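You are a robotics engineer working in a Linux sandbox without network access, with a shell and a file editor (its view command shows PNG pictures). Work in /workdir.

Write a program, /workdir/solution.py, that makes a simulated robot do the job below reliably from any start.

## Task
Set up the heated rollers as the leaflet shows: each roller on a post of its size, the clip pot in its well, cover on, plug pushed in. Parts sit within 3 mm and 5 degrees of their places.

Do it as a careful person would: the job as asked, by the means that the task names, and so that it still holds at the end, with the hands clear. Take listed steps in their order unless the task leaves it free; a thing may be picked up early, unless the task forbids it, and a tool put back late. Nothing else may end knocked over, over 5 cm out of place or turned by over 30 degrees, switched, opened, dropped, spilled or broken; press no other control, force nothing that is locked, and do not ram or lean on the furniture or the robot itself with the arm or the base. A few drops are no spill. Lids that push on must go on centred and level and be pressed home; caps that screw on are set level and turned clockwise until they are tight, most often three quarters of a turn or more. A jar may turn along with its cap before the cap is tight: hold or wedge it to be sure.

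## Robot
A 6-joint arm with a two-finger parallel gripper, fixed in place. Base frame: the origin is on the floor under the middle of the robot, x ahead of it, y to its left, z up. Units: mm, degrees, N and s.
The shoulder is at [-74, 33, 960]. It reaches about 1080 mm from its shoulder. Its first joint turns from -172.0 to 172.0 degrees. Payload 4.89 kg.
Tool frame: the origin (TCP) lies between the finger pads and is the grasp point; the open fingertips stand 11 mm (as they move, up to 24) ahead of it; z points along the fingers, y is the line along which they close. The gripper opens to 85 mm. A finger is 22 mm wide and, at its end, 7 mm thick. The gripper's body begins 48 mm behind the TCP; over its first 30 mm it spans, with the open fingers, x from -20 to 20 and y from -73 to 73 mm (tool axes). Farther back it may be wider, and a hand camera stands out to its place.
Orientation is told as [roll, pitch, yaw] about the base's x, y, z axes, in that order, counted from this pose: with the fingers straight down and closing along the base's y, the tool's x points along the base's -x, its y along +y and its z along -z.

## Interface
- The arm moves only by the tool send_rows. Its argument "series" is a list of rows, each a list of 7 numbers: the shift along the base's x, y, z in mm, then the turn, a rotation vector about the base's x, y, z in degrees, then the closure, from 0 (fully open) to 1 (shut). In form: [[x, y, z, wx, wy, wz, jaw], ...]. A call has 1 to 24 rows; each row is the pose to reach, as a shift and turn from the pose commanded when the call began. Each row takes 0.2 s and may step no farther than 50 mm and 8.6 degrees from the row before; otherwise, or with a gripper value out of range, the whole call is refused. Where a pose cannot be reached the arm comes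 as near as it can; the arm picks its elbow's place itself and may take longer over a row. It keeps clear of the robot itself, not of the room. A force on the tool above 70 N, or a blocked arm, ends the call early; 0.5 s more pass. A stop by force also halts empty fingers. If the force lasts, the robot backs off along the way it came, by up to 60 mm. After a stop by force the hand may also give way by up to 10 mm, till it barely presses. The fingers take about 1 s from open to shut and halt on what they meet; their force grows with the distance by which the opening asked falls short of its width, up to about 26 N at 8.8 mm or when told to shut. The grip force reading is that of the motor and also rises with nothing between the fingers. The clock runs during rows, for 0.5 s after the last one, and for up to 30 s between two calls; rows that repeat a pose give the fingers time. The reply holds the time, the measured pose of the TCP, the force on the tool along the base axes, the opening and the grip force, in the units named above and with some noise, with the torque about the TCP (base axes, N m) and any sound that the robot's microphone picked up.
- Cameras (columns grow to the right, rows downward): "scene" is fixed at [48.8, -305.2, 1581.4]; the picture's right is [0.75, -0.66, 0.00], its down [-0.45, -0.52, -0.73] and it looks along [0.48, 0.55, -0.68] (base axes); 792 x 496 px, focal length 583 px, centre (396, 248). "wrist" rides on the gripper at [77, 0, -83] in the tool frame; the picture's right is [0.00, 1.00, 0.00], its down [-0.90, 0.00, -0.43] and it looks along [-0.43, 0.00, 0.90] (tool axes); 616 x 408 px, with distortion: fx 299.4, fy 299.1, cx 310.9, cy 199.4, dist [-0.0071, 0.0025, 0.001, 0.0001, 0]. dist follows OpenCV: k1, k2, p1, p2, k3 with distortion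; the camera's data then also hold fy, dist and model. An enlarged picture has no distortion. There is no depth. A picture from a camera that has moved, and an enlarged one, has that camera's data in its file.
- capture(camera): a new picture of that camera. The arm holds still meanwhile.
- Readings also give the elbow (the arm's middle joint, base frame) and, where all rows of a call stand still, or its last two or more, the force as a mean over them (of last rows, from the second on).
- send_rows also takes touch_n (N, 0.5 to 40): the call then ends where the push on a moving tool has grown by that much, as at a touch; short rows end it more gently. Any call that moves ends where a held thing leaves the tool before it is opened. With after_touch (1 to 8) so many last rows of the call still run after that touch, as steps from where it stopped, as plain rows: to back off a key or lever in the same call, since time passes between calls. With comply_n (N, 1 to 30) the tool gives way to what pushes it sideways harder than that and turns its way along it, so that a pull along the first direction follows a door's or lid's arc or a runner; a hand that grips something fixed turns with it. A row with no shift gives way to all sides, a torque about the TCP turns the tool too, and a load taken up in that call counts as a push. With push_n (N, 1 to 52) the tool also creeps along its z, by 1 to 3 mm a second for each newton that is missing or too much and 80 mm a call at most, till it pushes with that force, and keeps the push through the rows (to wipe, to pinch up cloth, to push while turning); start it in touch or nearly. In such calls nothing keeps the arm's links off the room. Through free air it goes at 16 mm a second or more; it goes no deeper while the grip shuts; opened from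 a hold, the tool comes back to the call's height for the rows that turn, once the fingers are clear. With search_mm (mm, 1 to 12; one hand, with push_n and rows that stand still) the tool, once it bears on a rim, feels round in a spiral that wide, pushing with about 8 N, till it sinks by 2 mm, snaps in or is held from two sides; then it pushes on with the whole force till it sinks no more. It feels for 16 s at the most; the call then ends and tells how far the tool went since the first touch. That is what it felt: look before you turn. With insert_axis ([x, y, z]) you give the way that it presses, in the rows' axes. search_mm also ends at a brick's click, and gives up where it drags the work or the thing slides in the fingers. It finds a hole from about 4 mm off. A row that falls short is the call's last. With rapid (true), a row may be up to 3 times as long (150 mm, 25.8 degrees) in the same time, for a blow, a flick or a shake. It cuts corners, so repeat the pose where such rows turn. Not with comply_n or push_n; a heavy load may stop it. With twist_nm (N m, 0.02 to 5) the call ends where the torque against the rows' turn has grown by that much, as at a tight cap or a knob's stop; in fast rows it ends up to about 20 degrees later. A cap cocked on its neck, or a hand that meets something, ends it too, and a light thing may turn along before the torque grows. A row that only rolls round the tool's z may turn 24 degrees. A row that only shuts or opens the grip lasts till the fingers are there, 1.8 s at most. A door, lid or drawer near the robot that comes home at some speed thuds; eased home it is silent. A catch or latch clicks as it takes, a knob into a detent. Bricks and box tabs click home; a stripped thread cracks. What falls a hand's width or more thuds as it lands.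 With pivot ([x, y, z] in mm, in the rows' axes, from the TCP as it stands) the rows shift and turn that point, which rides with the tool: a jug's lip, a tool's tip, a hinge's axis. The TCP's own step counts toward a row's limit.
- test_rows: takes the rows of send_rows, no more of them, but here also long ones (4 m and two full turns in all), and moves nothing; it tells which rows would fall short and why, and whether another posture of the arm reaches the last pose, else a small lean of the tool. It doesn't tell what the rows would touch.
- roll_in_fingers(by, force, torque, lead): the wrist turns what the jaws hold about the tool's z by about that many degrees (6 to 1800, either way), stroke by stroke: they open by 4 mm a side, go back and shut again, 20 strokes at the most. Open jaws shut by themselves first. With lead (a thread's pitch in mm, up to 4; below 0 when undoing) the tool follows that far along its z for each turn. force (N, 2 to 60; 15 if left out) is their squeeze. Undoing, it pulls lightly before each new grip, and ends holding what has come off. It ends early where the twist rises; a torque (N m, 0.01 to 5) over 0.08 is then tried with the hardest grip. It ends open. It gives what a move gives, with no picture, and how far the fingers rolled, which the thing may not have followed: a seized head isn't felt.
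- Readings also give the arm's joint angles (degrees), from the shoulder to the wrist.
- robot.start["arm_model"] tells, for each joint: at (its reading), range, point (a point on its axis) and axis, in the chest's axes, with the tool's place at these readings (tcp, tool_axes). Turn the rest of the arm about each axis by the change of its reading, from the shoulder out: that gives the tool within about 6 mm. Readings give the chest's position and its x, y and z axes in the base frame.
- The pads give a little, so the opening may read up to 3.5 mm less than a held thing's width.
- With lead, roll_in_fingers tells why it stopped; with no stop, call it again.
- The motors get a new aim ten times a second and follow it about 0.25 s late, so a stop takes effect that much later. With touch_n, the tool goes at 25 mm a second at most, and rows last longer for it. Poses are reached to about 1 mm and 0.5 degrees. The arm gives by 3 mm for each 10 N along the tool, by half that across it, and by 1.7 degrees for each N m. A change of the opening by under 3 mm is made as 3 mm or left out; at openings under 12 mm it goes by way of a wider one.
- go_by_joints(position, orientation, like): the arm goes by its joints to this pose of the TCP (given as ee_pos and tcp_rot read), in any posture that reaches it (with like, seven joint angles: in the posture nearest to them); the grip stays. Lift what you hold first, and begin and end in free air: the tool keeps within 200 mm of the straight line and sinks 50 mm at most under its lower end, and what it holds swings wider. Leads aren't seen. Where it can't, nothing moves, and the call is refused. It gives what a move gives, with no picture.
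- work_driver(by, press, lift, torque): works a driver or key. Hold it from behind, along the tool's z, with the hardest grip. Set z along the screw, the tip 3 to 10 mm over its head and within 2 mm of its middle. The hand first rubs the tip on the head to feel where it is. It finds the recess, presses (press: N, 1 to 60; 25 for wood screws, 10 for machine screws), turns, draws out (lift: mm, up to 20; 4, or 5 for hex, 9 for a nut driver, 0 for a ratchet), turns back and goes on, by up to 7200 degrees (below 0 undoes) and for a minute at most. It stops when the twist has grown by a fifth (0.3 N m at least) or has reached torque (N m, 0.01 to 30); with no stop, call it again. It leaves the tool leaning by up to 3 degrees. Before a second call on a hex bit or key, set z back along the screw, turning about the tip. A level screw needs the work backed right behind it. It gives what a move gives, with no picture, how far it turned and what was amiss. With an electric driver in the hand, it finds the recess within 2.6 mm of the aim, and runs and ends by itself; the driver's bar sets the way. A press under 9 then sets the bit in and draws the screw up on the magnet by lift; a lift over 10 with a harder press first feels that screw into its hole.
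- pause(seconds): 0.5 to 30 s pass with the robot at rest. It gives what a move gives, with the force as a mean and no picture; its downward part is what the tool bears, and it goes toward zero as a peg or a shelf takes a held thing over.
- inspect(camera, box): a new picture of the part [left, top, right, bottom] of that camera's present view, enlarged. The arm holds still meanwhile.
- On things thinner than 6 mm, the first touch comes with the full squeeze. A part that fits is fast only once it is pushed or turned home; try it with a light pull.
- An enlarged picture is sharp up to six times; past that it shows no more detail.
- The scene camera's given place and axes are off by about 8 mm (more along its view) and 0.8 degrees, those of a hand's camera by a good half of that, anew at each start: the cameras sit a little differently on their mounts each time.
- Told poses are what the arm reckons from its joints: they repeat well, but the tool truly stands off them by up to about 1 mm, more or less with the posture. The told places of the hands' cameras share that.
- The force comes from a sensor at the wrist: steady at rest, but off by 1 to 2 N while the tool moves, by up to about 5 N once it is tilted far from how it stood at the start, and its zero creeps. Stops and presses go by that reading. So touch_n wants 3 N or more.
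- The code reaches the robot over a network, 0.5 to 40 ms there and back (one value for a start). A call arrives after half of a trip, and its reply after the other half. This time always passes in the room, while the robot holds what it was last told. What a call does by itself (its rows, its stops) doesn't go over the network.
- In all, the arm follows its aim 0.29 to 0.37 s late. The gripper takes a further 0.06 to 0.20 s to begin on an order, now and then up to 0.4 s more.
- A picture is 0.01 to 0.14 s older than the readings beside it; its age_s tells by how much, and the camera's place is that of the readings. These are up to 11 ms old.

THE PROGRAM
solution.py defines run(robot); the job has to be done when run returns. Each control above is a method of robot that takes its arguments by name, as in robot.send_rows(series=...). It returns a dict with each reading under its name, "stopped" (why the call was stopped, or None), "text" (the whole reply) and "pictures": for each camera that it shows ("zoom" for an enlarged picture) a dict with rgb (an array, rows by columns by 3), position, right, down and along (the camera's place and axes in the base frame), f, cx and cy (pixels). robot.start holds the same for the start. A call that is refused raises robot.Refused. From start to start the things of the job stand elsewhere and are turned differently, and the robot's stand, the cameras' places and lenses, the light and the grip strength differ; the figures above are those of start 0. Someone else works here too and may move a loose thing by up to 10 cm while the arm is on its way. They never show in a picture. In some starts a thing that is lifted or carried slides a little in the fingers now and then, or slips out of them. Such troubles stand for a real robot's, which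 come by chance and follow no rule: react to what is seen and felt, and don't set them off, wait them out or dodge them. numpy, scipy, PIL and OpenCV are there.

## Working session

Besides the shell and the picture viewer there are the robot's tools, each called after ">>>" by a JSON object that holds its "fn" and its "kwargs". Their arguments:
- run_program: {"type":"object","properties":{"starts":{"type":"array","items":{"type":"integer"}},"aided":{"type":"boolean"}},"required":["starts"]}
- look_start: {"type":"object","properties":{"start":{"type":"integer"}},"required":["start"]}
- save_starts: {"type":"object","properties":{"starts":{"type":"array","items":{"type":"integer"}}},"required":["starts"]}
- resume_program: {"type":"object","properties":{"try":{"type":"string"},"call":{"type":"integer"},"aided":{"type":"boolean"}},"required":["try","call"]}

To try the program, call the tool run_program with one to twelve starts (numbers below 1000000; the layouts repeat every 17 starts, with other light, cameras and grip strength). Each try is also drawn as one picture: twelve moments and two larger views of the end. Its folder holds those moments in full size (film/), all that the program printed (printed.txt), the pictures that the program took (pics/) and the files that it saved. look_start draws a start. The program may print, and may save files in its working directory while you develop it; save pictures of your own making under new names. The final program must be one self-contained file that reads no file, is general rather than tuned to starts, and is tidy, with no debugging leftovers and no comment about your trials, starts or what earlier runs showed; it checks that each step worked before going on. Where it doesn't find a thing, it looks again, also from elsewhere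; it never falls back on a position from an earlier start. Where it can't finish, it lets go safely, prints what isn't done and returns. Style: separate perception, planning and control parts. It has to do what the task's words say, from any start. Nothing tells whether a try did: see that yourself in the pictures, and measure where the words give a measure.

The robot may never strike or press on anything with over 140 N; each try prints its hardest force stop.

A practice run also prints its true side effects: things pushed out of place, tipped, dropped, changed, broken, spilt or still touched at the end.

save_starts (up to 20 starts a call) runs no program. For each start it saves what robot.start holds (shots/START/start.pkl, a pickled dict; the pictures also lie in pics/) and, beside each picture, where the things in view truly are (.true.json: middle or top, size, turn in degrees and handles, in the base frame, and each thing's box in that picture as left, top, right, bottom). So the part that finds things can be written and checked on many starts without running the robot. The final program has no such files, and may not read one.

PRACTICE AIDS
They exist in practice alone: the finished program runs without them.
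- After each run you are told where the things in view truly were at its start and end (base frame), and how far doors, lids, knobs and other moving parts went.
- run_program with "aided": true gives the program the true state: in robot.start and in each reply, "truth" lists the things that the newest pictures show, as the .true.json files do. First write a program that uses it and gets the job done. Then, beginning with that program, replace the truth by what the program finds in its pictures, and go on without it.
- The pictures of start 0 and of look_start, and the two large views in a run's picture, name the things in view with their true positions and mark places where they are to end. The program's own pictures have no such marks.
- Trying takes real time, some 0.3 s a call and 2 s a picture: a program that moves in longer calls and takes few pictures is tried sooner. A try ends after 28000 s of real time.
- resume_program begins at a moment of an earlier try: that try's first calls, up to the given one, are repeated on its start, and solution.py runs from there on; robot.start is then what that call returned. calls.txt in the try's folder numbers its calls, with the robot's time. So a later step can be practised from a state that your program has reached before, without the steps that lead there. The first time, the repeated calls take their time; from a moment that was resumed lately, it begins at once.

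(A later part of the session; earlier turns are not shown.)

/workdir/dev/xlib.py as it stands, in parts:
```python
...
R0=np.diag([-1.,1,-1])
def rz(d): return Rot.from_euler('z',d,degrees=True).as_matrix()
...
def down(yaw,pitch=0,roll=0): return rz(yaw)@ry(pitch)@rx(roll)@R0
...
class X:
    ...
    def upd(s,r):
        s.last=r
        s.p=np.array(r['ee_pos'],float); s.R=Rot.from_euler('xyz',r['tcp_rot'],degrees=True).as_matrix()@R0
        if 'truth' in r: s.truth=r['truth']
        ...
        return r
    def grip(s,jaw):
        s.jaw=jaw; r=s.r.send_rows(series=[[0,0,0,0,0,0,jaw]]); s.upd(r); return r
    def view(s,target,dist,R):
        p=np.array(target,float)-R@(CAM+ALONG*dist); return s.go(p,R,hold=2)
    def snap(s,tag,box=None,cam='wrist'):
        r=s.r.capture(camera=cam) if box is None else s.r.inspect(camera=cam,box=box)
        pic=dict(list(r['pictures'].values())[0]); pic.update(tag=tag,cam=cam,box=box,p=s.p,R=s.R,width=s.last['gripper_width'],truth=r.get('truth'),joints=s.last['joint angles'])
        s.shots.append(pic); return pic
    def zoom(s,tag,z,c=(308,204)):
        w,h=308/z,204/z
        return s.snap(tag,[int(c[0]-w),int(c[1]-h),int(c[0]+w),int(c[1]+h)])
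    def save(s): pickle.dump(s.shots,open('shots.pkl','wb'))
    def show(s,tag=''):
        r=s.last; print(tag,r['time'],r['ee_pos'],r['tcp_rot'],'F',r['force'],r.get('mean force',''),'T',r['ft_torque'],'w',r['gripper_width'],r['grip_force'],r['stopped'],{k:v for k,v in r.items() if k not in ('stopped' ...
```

View /workdir/pics/a.png

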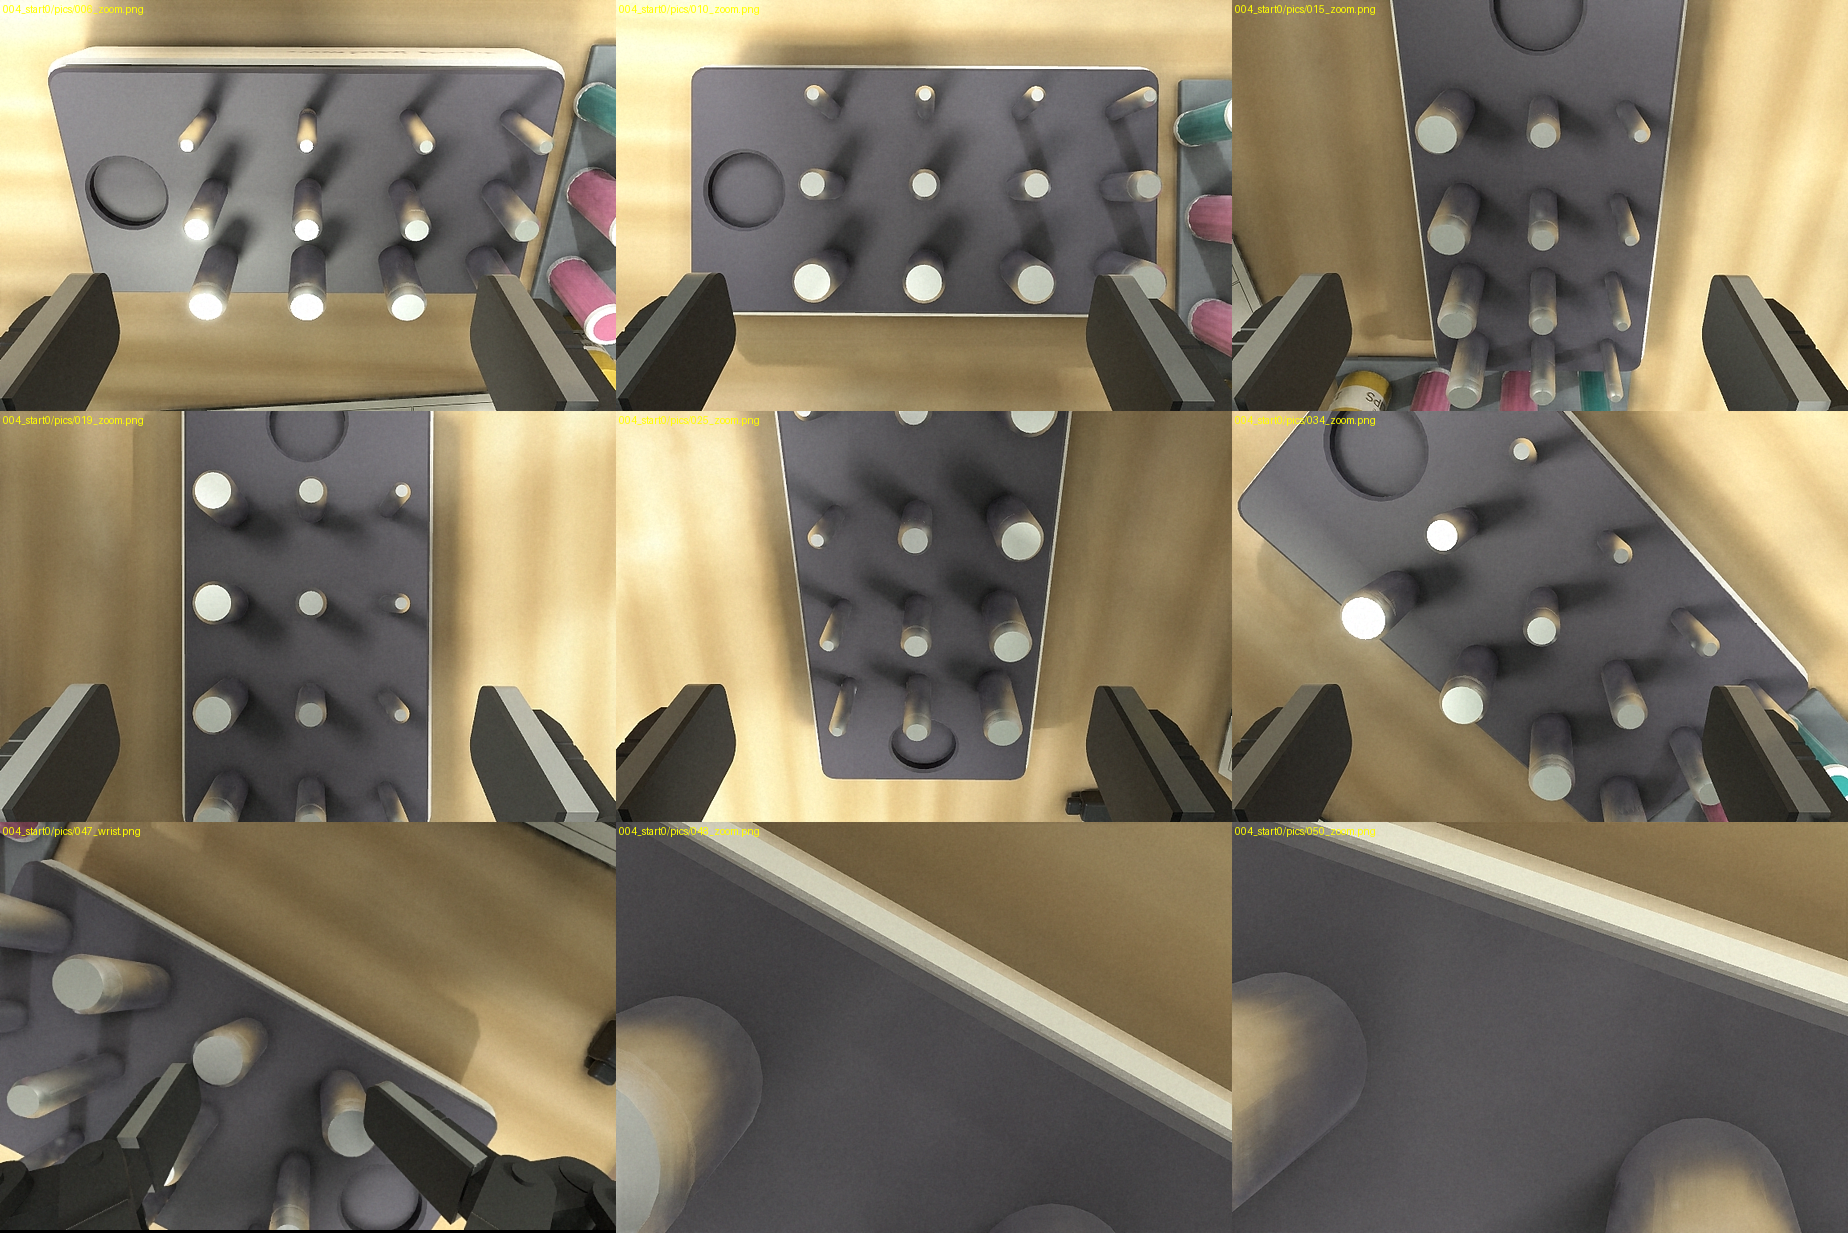

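View /workdir/pics/b.png

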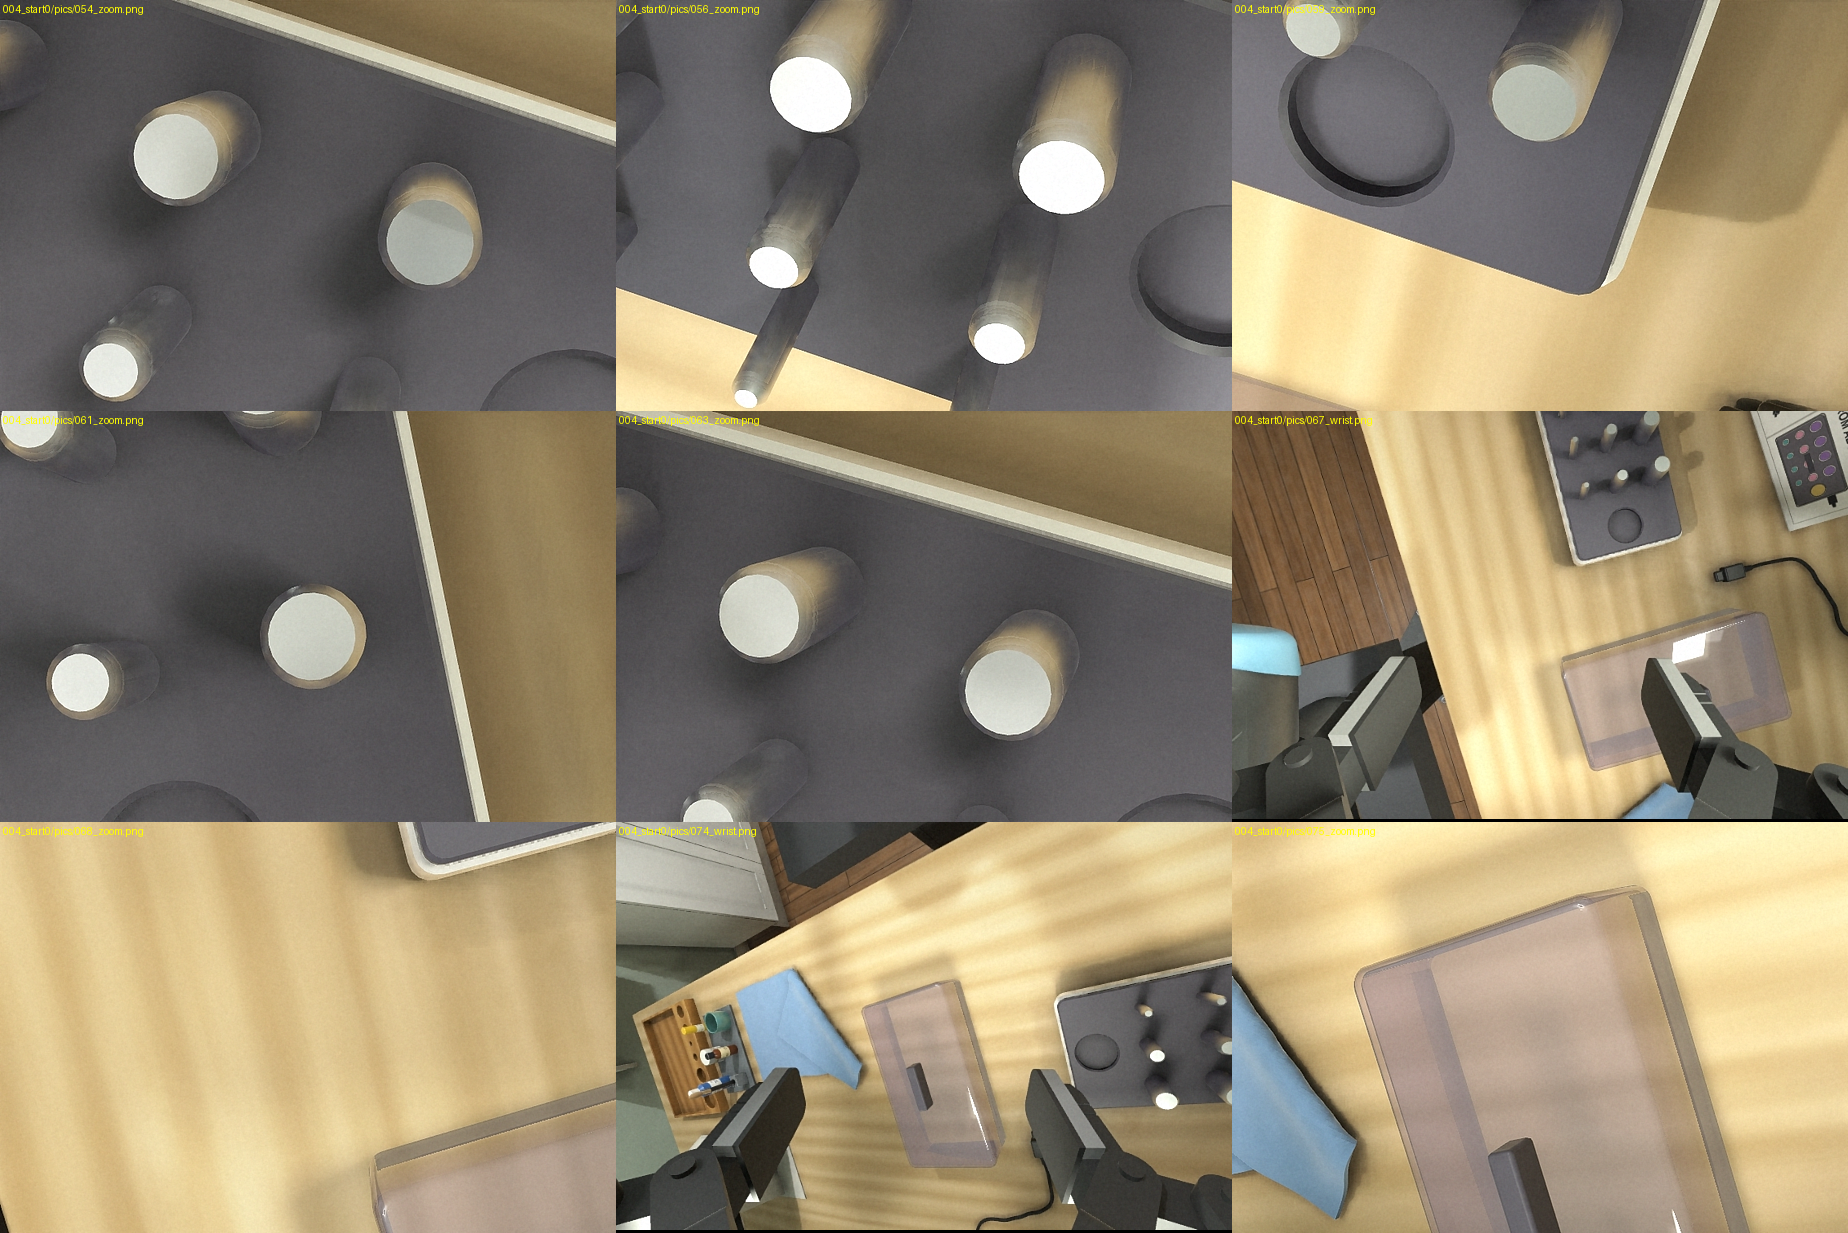

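```bash
cd /workdir/dev && python3 - <<'EOF'
s=open('xlib.py').read()
a=s.index('    def go('); b=s.index('    def grip(')
s=s[:a]+'''    def split(s,R,p):
        z=R[:,2]; ax=np.cross([0,0,-1.],z); n=np.linalg.norm(ax)
        t=ax/n*math.atan2(n,-z[2]) if n>1e-9 else np.zeros(3)
        Y=Rot.from_rotvec(-t).as_matrix()@R@R0
        yaw=math.degrees(math.atan2(Y[1,0],Y[0,0]))
        w=p-242*z
        az=math.degrees(math.atan2(w[1],w[0]-60)-math.asin(min(1,127/np.hypot(w[0]-60,w[1]))))
        return t,az+(yaw-az+180)%360-180
    def go(s,p,R=None,jaw=None,step=45,hold=1,**kw):
        R=s.cR if R is None else R; p=np.array(p,float)
        if jaw is not None: s.jaw=jaw
        t0,y0=s.split(s.cR,s.cp); t1,y1=s.split(R,p); p0=s.cp.copy()
        n=max(1,math.ceil(np.linalg.norm(p-p0)/step),math.ceil((abs(y1-y0)+np.degrees(np.linalg.norm(t1-t0)))/8))
        P=[(p0+(p-p0)*i/n,Rot.from_rotvec(t0+(t1-t0)*i/n).as_matrix()@rz(y0+(y1-y0)*i/n)@R0) for i in range(1,n+1)]
        P+=[P[-1]]*hold
        while P:
            part,P=P[:21],P[21:]
            rows=[[*(a-s.cp),*np.degrees(Rot.from_matrix(b@s.cR.T).as_rotvec()),s.jaw] for a,b in part]
            r=s.r.send_rows(series=[[float(v) for v in x] for x in rows],**kw); s.upd(r)
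            s.cp,s.cR=part[-1]
            if r['stopped'] or 'out of reach' in r['text']:
                s.show('STOP'); s.cp=s.p.copy(); s.cR=s.R.copy(); break
        return r
'''+s[b:]
open('xlib.py','w').write(s)
EOF
cat > e1.py <<'EOF'
def run(robot):
    x=X(robot)
    sc=robot.start['pictures']['scene']
    x.go([450,300,1080])
    P=sc['position']+sc['along']*700+sc['down']*60
    R=np.stack([np.cross(sc['right'],sc['down']),sc['right'],sc['down']],1); R=Rot.from_matrix(R).as_matrix()
    R=R@rz(180)
    x.go(P,R,hold=2); x.show('g')
    box=[266,138,526,328]
    for j in (0,0.3,0.55,0.75,1):
        x.grip(j); x.grip(j); x.show('j'); x.snap('grip',box,'scene'); x.snap('gripw')
    x.grip(0)
    x.go(P,R@rz(90),hold=2); x.show('g'); x.snap('gripside',[216,68,576,328],'scene');x.snap('gripside',None,'scene')
    x.go(P,R@rz(-90),hold=2); x.show('g'); x.snap('gripside',[216,68,576,328],'scene')
    x.go([500,200,1050],down(90))
    x.view([580,165,765],230,down(90,-20)); x.snap('inlet'); x.zoom('inletz',5)
    x.view([580,165,765],230,down(60,-20)); x.zoom('inletz',5)
    x.go([x.cp[0],x.cp[1],1000])
    for yaw,pitch in ((0,0),(0,25),(90,25),(60,-10),(-60,10)):
        x.view([704,90,750],250,down(yaw,pitch)); x.zoom('plug',5)
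    x.go([x.cp[0],x.cp[1],1020])
    for yaw,pitch in ((0,0),(0,25),(90,25),(60,-10),(-60,10)):
        x.view([561,-45,820],300,down(yaw,pitch)); x.snap('cover');x.zoom('coverz',3)
    x.go([550,400,1050],down(0))
    for yaw,pitch in ((0,0),(0,25),(60,-10),(-80,0)):
        x.view([600,600,790],330,down(yaw,pitch)); x.snap('rollers');x.zoom('rollersz',2)
    x.view([769,667,752],300,down(-10,-10));x.zoom('lying',5)
    x.view([708,521,790],280,down(-10,0));x.zoom('pot',4)
    x.view([380,695,790],230,down(0,0));x.zoom('medium',4)
    x.save()
EOF
cat xlib.py e1.py > ../solution.py
```

```text
(no output)
```

>>> {"fn": "run_program", "kwargs": {"starts": [0]}}

```text
start 0: the program ran to its end; ended at 94 s after 81 calls; force stops 0; side effects: none; picture: runs/005_start0/film.png
truly, at the start (base frame, mm): large hair roller middle [594.0, 748.0, 779.0], turned 125.0 degrees; large hair roller middle [632.0, 658.0, 779.0], turned -90.0 degrees; large hair roller middle [500.0, 591.0, 779.0], turned -90.0 degrees; large hair roller middle [583.0, 577.0, 779.0], turned 86.0 degrees; medium hair roller middle [380.0, 695.0, 771.0], turned -53.0 degrees; medium hair roller middle [572.0, 509.0, 779.0], turned 31.0 degrees; medium hair roller middle [645.0, 512.0, 779.0], turned -155.0 degrees; medium hair roller middle [566.0, 658.0, 779.0], turned -90.0 degrees; small hair roller middle [500.0, 658.0, 779.0], turned -90.0 degrees; small hair roller middle [510.0, 497.0, 779.0], turned 36.0 degrees; small hair roller middle [769.0, 667.0, 752.0], turned 89.0 degrees; small hair roller middle [632.0, 591.0, 779.0], turned -90.0 degrees; clip pot middle [708.0, 521.0, 778.0], turned -90.0 degrees; roller cover middle [561.0, -45.0, 791.0],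 turned 2.0 degrees; heater plug middle [704.0, 90.0, 748.0], turned 90.0 degrees
truly, at the end (base frame, mm): large hair roller middle [594.0, 748.0, 779.0], turned 125.0 degrees; large hair roller middle [632.0, 658.0, 779.0], turned -90.0 degrees; large hair roller middle [500.0, 591.0, 779.0], turned -90.0 degrees; large hair roller middle [583.0, 577.0, 779.0], turned 86.0 degrees; medium hair roller middle [380.0, 695.0, 771.0], turned -53.0 degrees; medium hair roller middle [572.0, 509.0, 779.0], turned 31.0 degrees; medium hair roller middle [645.0, 512.0, 779.0], turned -155.0 degrees; medium hair roller middle [566.0, 658.0, 779.0], turned -90.0 degrees; small hair roller middle [500.0, 658.0, 779.0], turned -90.0 degrees; small hair roller middle [510.0, 497.0, 779.0], turned 36.0 degrees; small hair roller middle [769.0, 667.0, 752.0], turned 89.0 degrees; small hair roller middle [632.0, 591.0, 779.0], turned -90.0 degrees; clip pot middle [708.0, 521.0, 778.0], turned -90.0 degrees; roller cover middle [561.0, -45.0, 791.0], turned 2.0 degrees; heater plug middle [704.0, 90.0, 748.0], turned 90.0 degrees; roller board middle [605.0, 625.0, 744.0], turned -90.0 degrees
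g 6.5 [357.6, 48.8, 1058.8] [0.4, 43.1, 49.1] F [0.9, -0.3, 1.0] [0.55, -1.04, 0.82] T [0.09, 0.02, -0.12] w 85.2 0.0 None {}
j 8.1 [357.6, 48.9, 1058.8] [0.3, 43.0, 49.1] F [0.8, -0.6, 0.9] [0.72, -0.39, 0.99] T [0.1, 0.02, -0.13] w 85.2 0.1 None {}
j 10.2 [357.6, 48.9, 1058.8] [0.3, 43.0, 49.1] F [1.0, -0.4, 0.9] [0.71, -0.35, 1.01] T [0.08, 0.05, -0.14] w 59.3 0.0 None {}
j 12.3 [357.6, 48.9, 1058.8] [0.3, 43.0, 49.1] F [0.8, -0.3, 1.0] [0.71, -0.29, 1.0] T [0.08, 0.01, -0.11] w 38.4 0.2 None {}
j 14.4 [357.6, 48.9, 1058.8] [0.3, 43.0, 49.1] F [0.6, -0.2, 1.1] [0.71, -0.28, 1.0] T [0.08, -0.01, -0.09] w 21.1 0.1 None {}
j 16.5 [357.6, 48.9, 1058.8] [0.3, 43.0, 49.1] F [0.7, -0.2, 1.0] [0.7, -0.26, 1.0] T [0.07, 0.01, -0.09] w 0.0 19.4 None {}
g 22.0 [357.7, 48.8, 1058.7] [-43.1, 0.1, -41.1] F [-0.1, -0.4, 0.9] [-0.07, -0.24, 0.84] T [0.08, -0.07, -0.04] w 84.7 0.0 None {}
g 28.3 [357.8, 49.2, 1058.6] [43.2, 0.2, 138.9] F [-0.2, -0.6, 1.0] [-0.29, -0.5, 0.87] T [0.11, -0.1, -0.06] w 84.7 0.0 None {}
STOP 78.0 [607.4, 599.4, 1009.5] [0.2, 18.4, 0.1] F [-0.1, -1.2, 0.5]  T [0.12, -0.02, -0.06] w 84.7 0.0 None {'out of reach, approached as far as the arm can': 'row 4 (row 4: joint 3 at its end (1 is at the shoulder); short by 25.0 mm and 6.0 degrees)'}
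```

```bash
cd /workdir; cat > dev/sh.py <<'EOF'
import sys,pickle,os
from PIL import Image, ImageDraw
S=pickle.load(open(sys.argv[1],'rb')); out=sys.argv[2]; cols=int(sys.argv[3]); sel=sys.argv[4:]
sc=float(os.environ.get('SC',1))
L=[(i,s) for i,s in enumerate(S) if s['tag'] in sel or str(i) in sel]
ims=[Image.fromarray(s['rgb']) for i,s in L]
ims=[i.resize((int(i.width*sc),int(i.height*sc)),Image.LANCZOS) for i in ims]
w=max(i.width for i in ims);h=max(i.height for i in ims)
W=Image.new('RGB',(w*cols,h*((len(ims)+cols-1)//cols))); d=ImageDraw.Draw(W)
for k,im in enumerate(ims):
    W.paste(im,((k%cols)*w,(k//cols)*h)); d.text(((k%cols)*w+3,(k//cols)*h+3),f"{L[k][0]} {L[k][1]['tag']}",fill=(255,0,0))
W.save(out)
EOF
S=runs/005_start0/shots.pkl; python3 dev/sh.py $S pics/a.png 2 0 4 8 10; python3 dev/sh.py $S pics/b.png 3 inletz plug lying pot
```

```text
(no output)
```

View /workdir/pics/a.png

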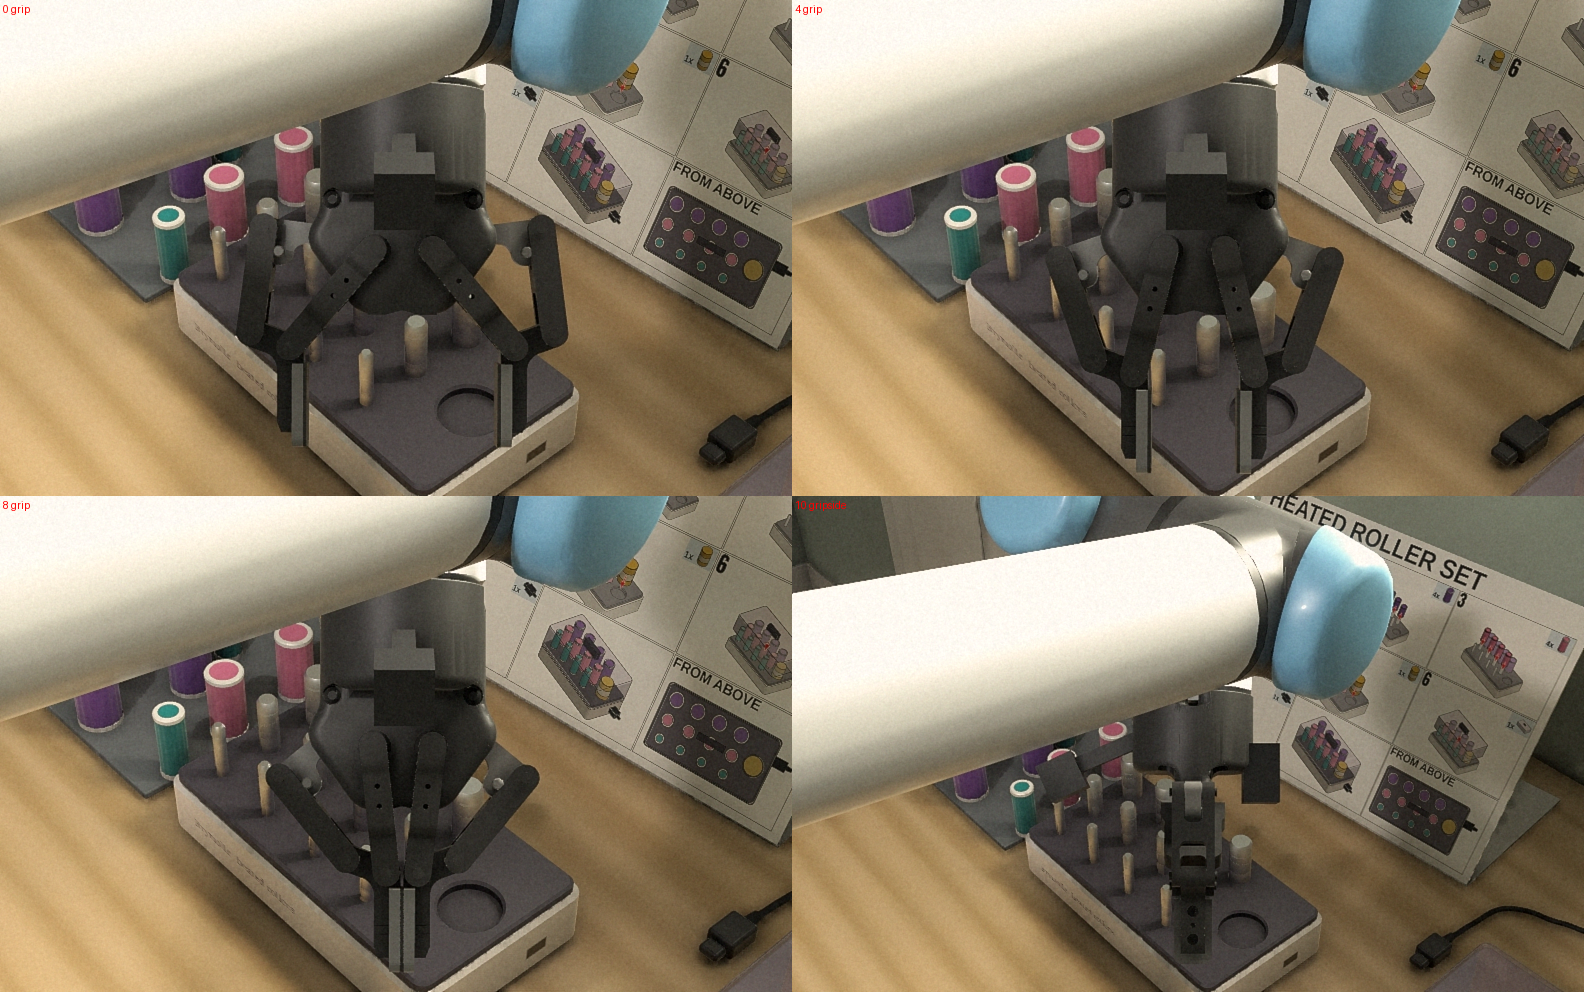

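View /workdir/pics/b.png

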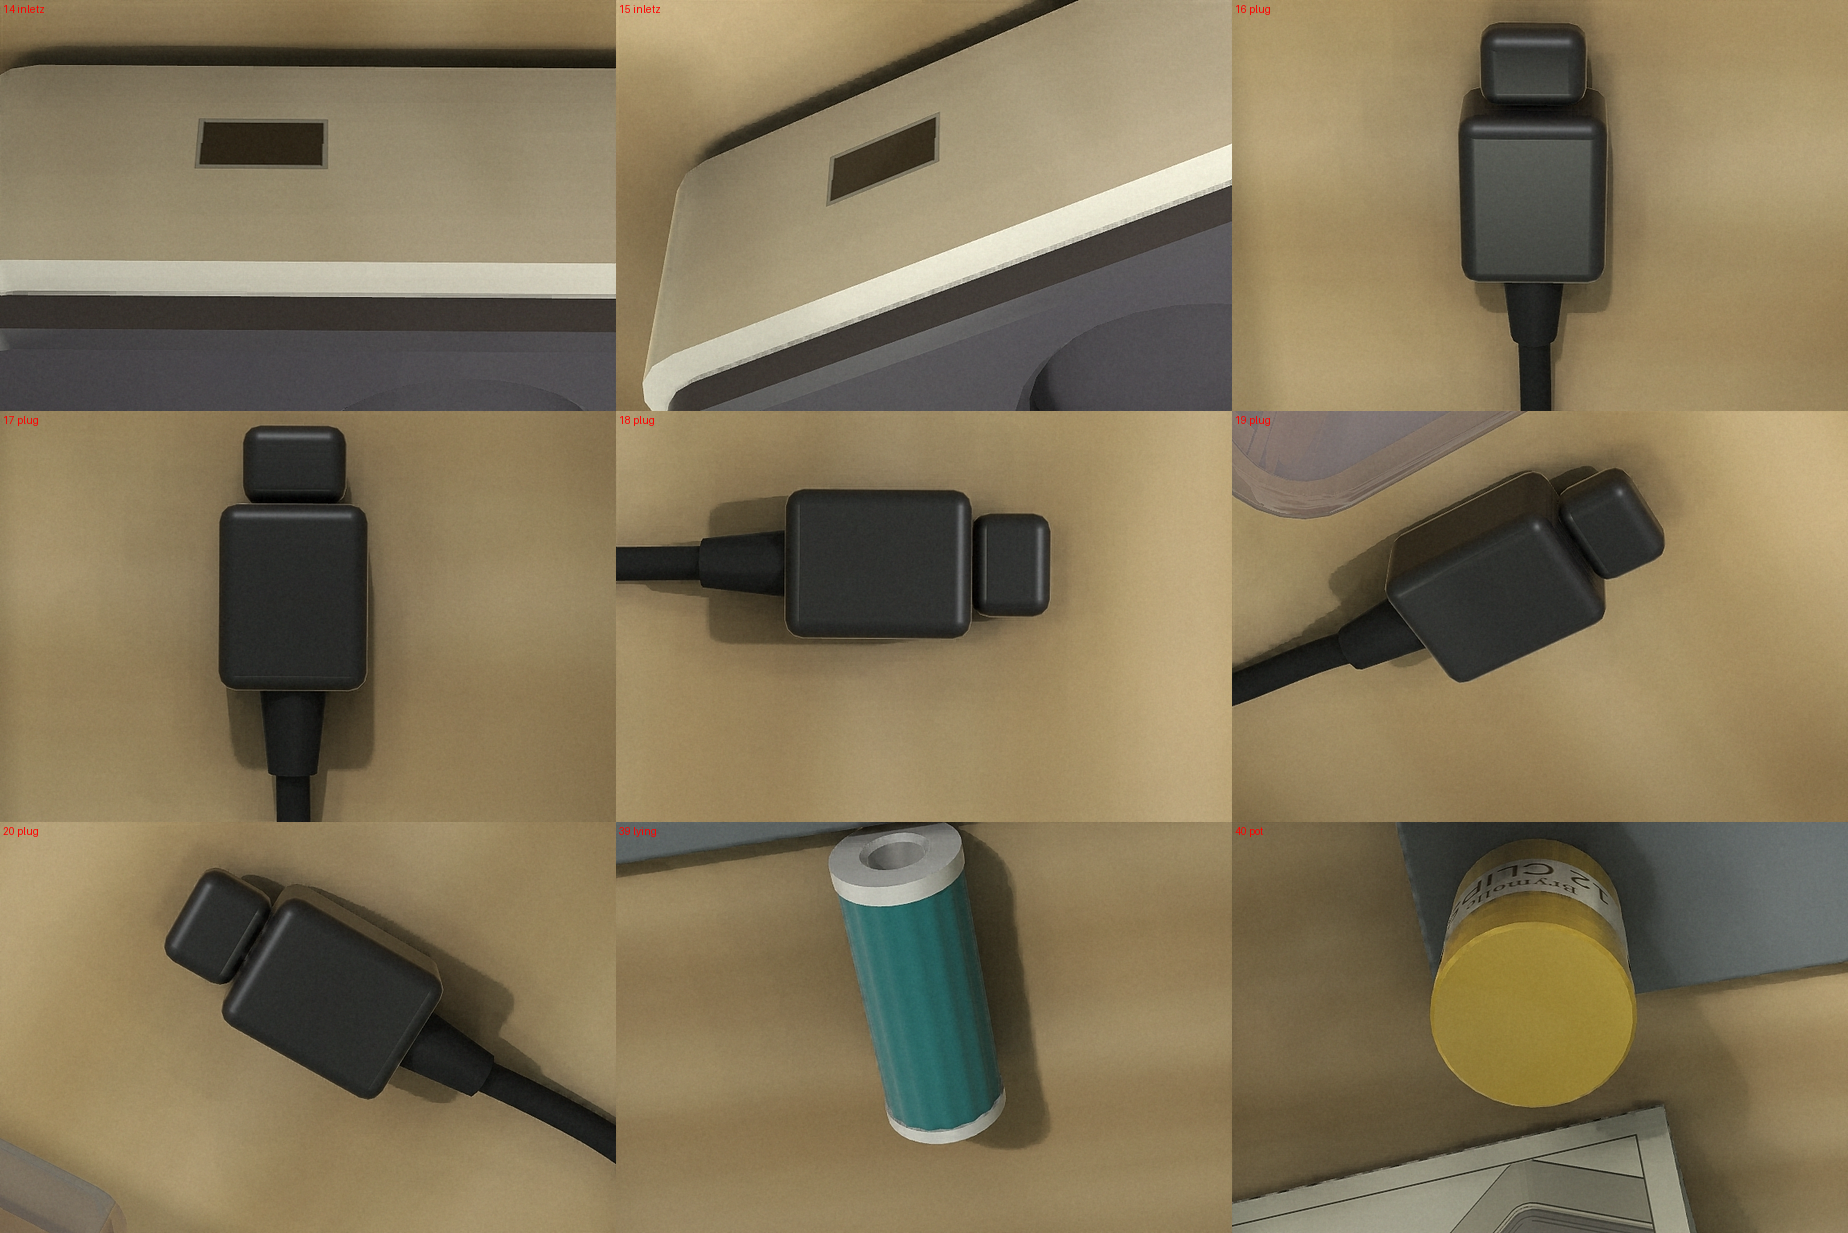

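```bash
cd /workdir; S=runs/005_start0/shots.pkl; python3 dev/sh.py $S pics/a.png 3 21 22 23 24 27 28 31 32 33 36 37 41; python3 dev/sh.py $S pics/b.png 3 1 5 9
```

```text
(no output)
```

View /workdir/pics/a.png

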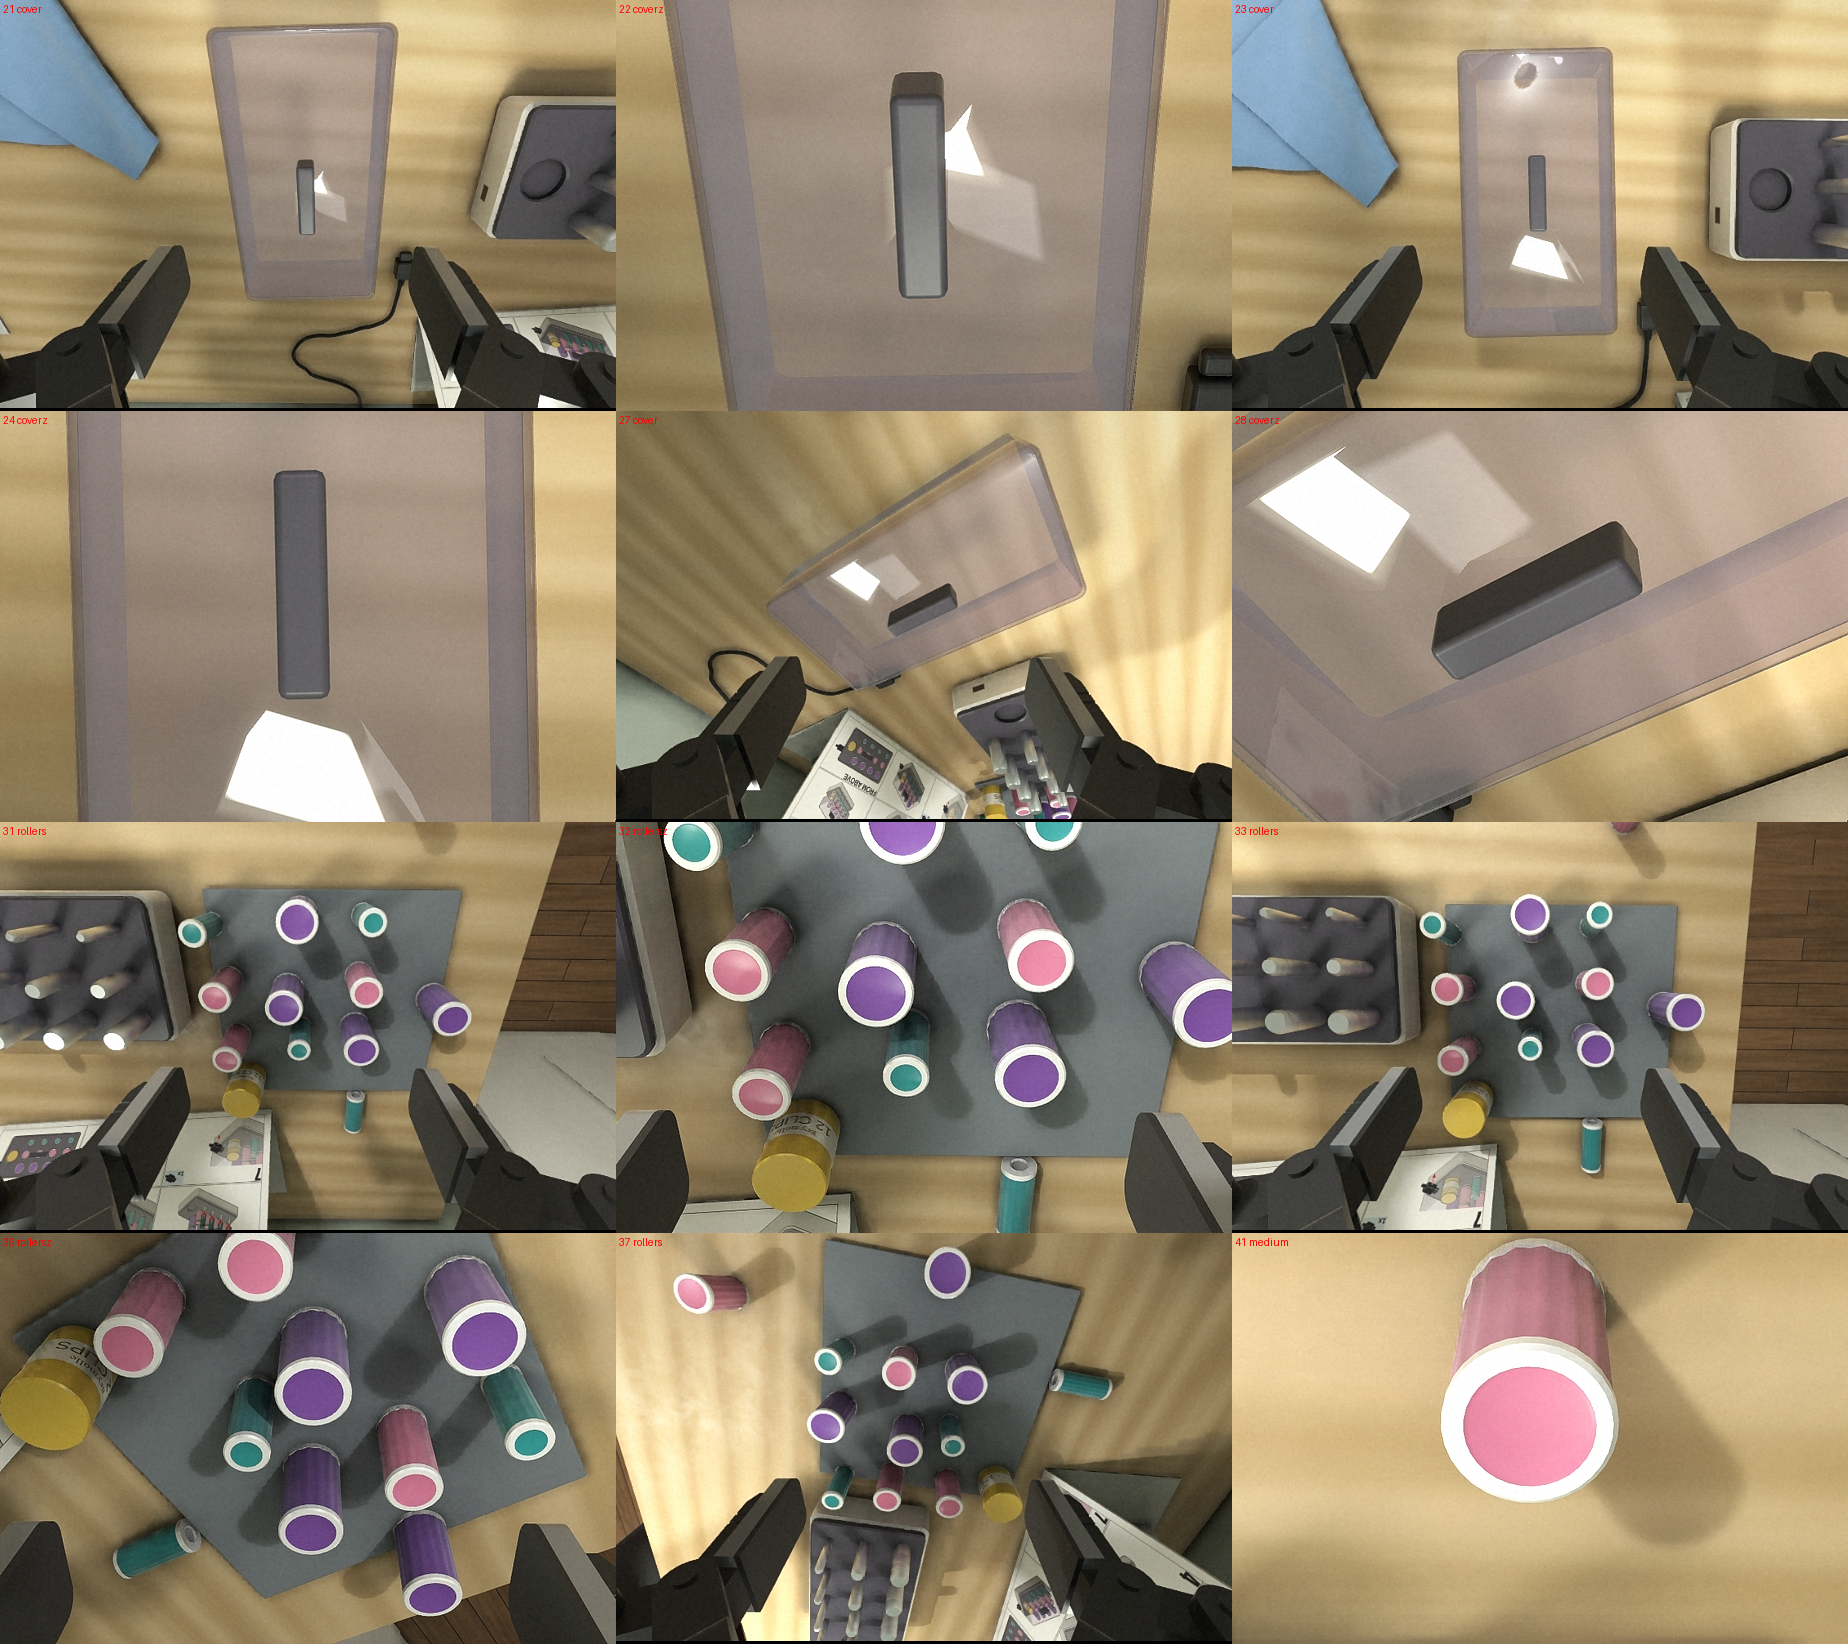

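View /workdir/pics/b.png

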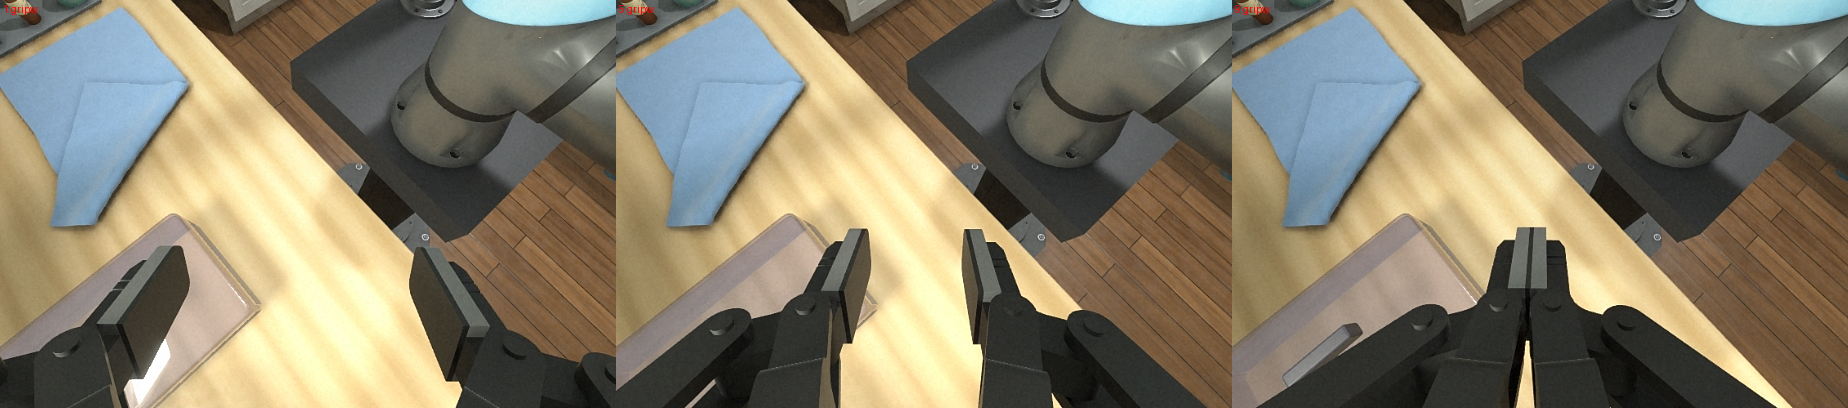

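```bash
cd /workdir/dev && cat > vlib.py <<'EOF'
import numpy as np, cv2, pickle, math
from scipy.spatial.transform import Rotation as Rot
from scipy.optimize import least_squares
from scipy.ndimage import map_coordinates
class V:
    def __init__(s,pic):
        s.pic=pic; s.rgb=pic['rgb']; s.C=np.array(pic['position'],float)
        A=np.stack([pic['right'],pic['down'],pic['along']],1); s.A=Rot.from_matrix(A).as_matrix()
        s.f=np.array([pic['f'],pic.get('fy',pic['f'])]); s.c=np.array([pic['cx'],pic['cy']])-0.5; s.dist=pic.get('dist')
        s.img=cv2.GaussianBlur(s.rgb.astype(np.float32),(0,0),0.7); s.gray=s.img.mean(2)
    def pose(s,m): return s.C+s.A@m[:3], s.A@Rot.from_rotvec(np.radians(m[3:6])).as_matrix()
    def proj(s,P,m=np.zeros(6)):
        C,A=s.pose(m); q=(np.asarray(P)-C)@A; x=q[...,0]/q[...,2]; y=q[...,1]/q[...,2]
        if s.dist is not None:
            k1,k2,p1,p2,k3=s.dist; r=x*x+y*y; g=1+r*(k1+r*(k2+r*k3))
            x,y=x*g+2*p1*x*y+p2*(r+2*x*x), y*g+p1*(r+2*y*y)+2*p2*x*y
        fs=1+(m[6] if len(m)>6 else 0)
        return np.stack([x,y],-1)*s.f*fs+s.c
    def rect(s,O,U,W,nu,nw,res,m=np.zeros(6)):
        a,b=np.meshgrid((np.arange(nu)-nu/2)*res,(np.arange(nw)-nw/2)*res)
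        uv=s.proj(np.array(O)+a[...,None]*np.array(U)+b[...,None]*np.array(W),m).astype(np.float32)
        return cv2.remap(s.rgb,uv[...,0],uv[...,1],cv2.INTER_CUBIC)
    def ray(s,uv,m=np.zeros(6)):
        C,A=s.pose(m); x=(np.array(uv,float)-s.c)/s.f
        if s.dist is not None: x=cv2.undistortPoints(x.reshape(-1,1,2),np.eye(3),np.array(s.dist)).reshape(x.shape)
        d=np.concatenate([x,np.ones(x.shape[:-1]+(1,))],-1)@A.T
        return C,d/np.linalg.norm(d,axis=-1,keepdims=True)
    def onplane(s,uv,n,d0,m=np.zeros(6)):
        C,d=s.ray(uv,m); n=np.array(n,float); return C+d*((d0-C@n)/(d@n))[...,None]
def edges(v,P,T,m,r,pol,chan=None,minc=4):
    u=v.proj(P,m); t=v.proj(P+0.1*T,m)-u; t/=np.linalg.norm(t,axis=1,keepdims=True); n=np.stack([t[:,1],-t[:,0]],1)
    s=np.arange(-r-0.5,r+0.51,0.5); q=u[:,None]+n[:,None]*s[None,:,None]
    h,w=v.gray.shape; ok=(q[...,0].min(1)>1)&(q[...,0].max(1)<w-2)&(q[...,1].min(1)>1)&(q[...,1].max(1)<h-2)
    pr=map_coordinates(v.gray if chan is None else chan,[q[...,1],q[...,0]],order=1,mode='nearest')
    g=pr[:,2:]-pr[:,:-2]; g=np.abs(g) if pol==0 else g*pol
    k=g[:,1:-1].argmax(1)+1; i=np.arange(len(k)); a,b,c=g[i,k-1],g[i,k],g[i,k+1]
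    off=s[1:-1][k]+0.5*np.clip(0.5*(a-c)/np.minimum(a-2*b+c,-1e-6),-1,1)
    ok&=(b>minc)&(b>=a)&(b>=c)
    return u+n*off[:,None],n,ok
def circ(c,r,n=24):
    a=np.arange(n)*2*np.pi/n; return np.array(c)+r*np.stack([np.cos(a),np.sin(a),0*a],1),np.stack([-np.sin(a),np.cos(a),0*a],1)
def rrect(a,b,z,r,n=20,c=(0,0)):
    P=[];T=[]
    for k,(l,d) in enumerate(((b,a),(a,b),(b,a),(a,b))):
        t=np.linspace(-1,1,n)*(l-r); R=Rot.from_euler('z',90*k,degrees=True).as_matrix()
        P.append(np.stack([0*t+d,t,0*t+z],1)@R.T); T.append(np.tile(R[:,1],(n,1)))
    return np.concatenate(P)+[c[0],c[1],0],np.concatenate(T)
EOF
cat > m1.py <<'EOF'
from vlib import *
S=pickle.load(open('../runs/004_start0/shots.pkl','rb'))[:16]
vs=[V(s) for s in S]
# rough triangulation of post tops from blobs in the two straight-down views
for i in (3,7):
    v=vs[i]; mk=(v.gray>175).astype(np.uint8)&(v.img.max(2)-v.img.min(2)<25)
    n,l,st,c=cv2.connectedComponentsWithStats(mk.astype(np.uint8))
    for k in range(1,n):
        if 60<st[k,4]<1500 and abs(st[k,2]-st[k,3])<3:
            p=v.onplane(c[k],[0,0,1],846); print(i,np.round([310-p[1],p[0]-555],1),round(np.sqrt(st[k,4]/np.pi)*np.linalg.norm(p-v.C)/v.f[0],1))
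im=vs[3].rect([555,310,796],[0,-1,0],[-1,0,0],1280,720,0.25)
for x in range(0,1280,40): cv2.line(im,(x,0),(x,720),(0,255,0) if x!=640 else (255,0,0),1)
for x in range(0,720,40): cv2.line(im,(0,x),(1280,x),(0,255,0) if x!=360 else (255,0,0),1)
cv2.imwrite('../pics/a.png',im[...,::-1])
EOF
python3 m1.py
```

```text
3 [ 59.5 -53.7] 3.0
3 [  2.2 -53.5] 2.9
3 [-55.1 -53.2] 3.1
3 [-112.5  -52.7] 3.3
3 [59.7 -8. ] 6.2
3 [ 2.6 -7.7] 6.0
3 [-54.7  -7.3] 6.2
3 [60.  41.9] 9.5
3 [ 3.  42.4] 9.2
3 [-54.2  42.9] 9.3
7 [60.9 51.2] 9.7
7 [60.7  1. ] 6.2
7 [ 60.3 -44.9] 3.1
7 [ 3.7 51.5] 9.3
7 [3.3 1.4] 5.7
7 [  3.  -44.5] 2.8
7 [-54.6 -44.1] 2.4
```

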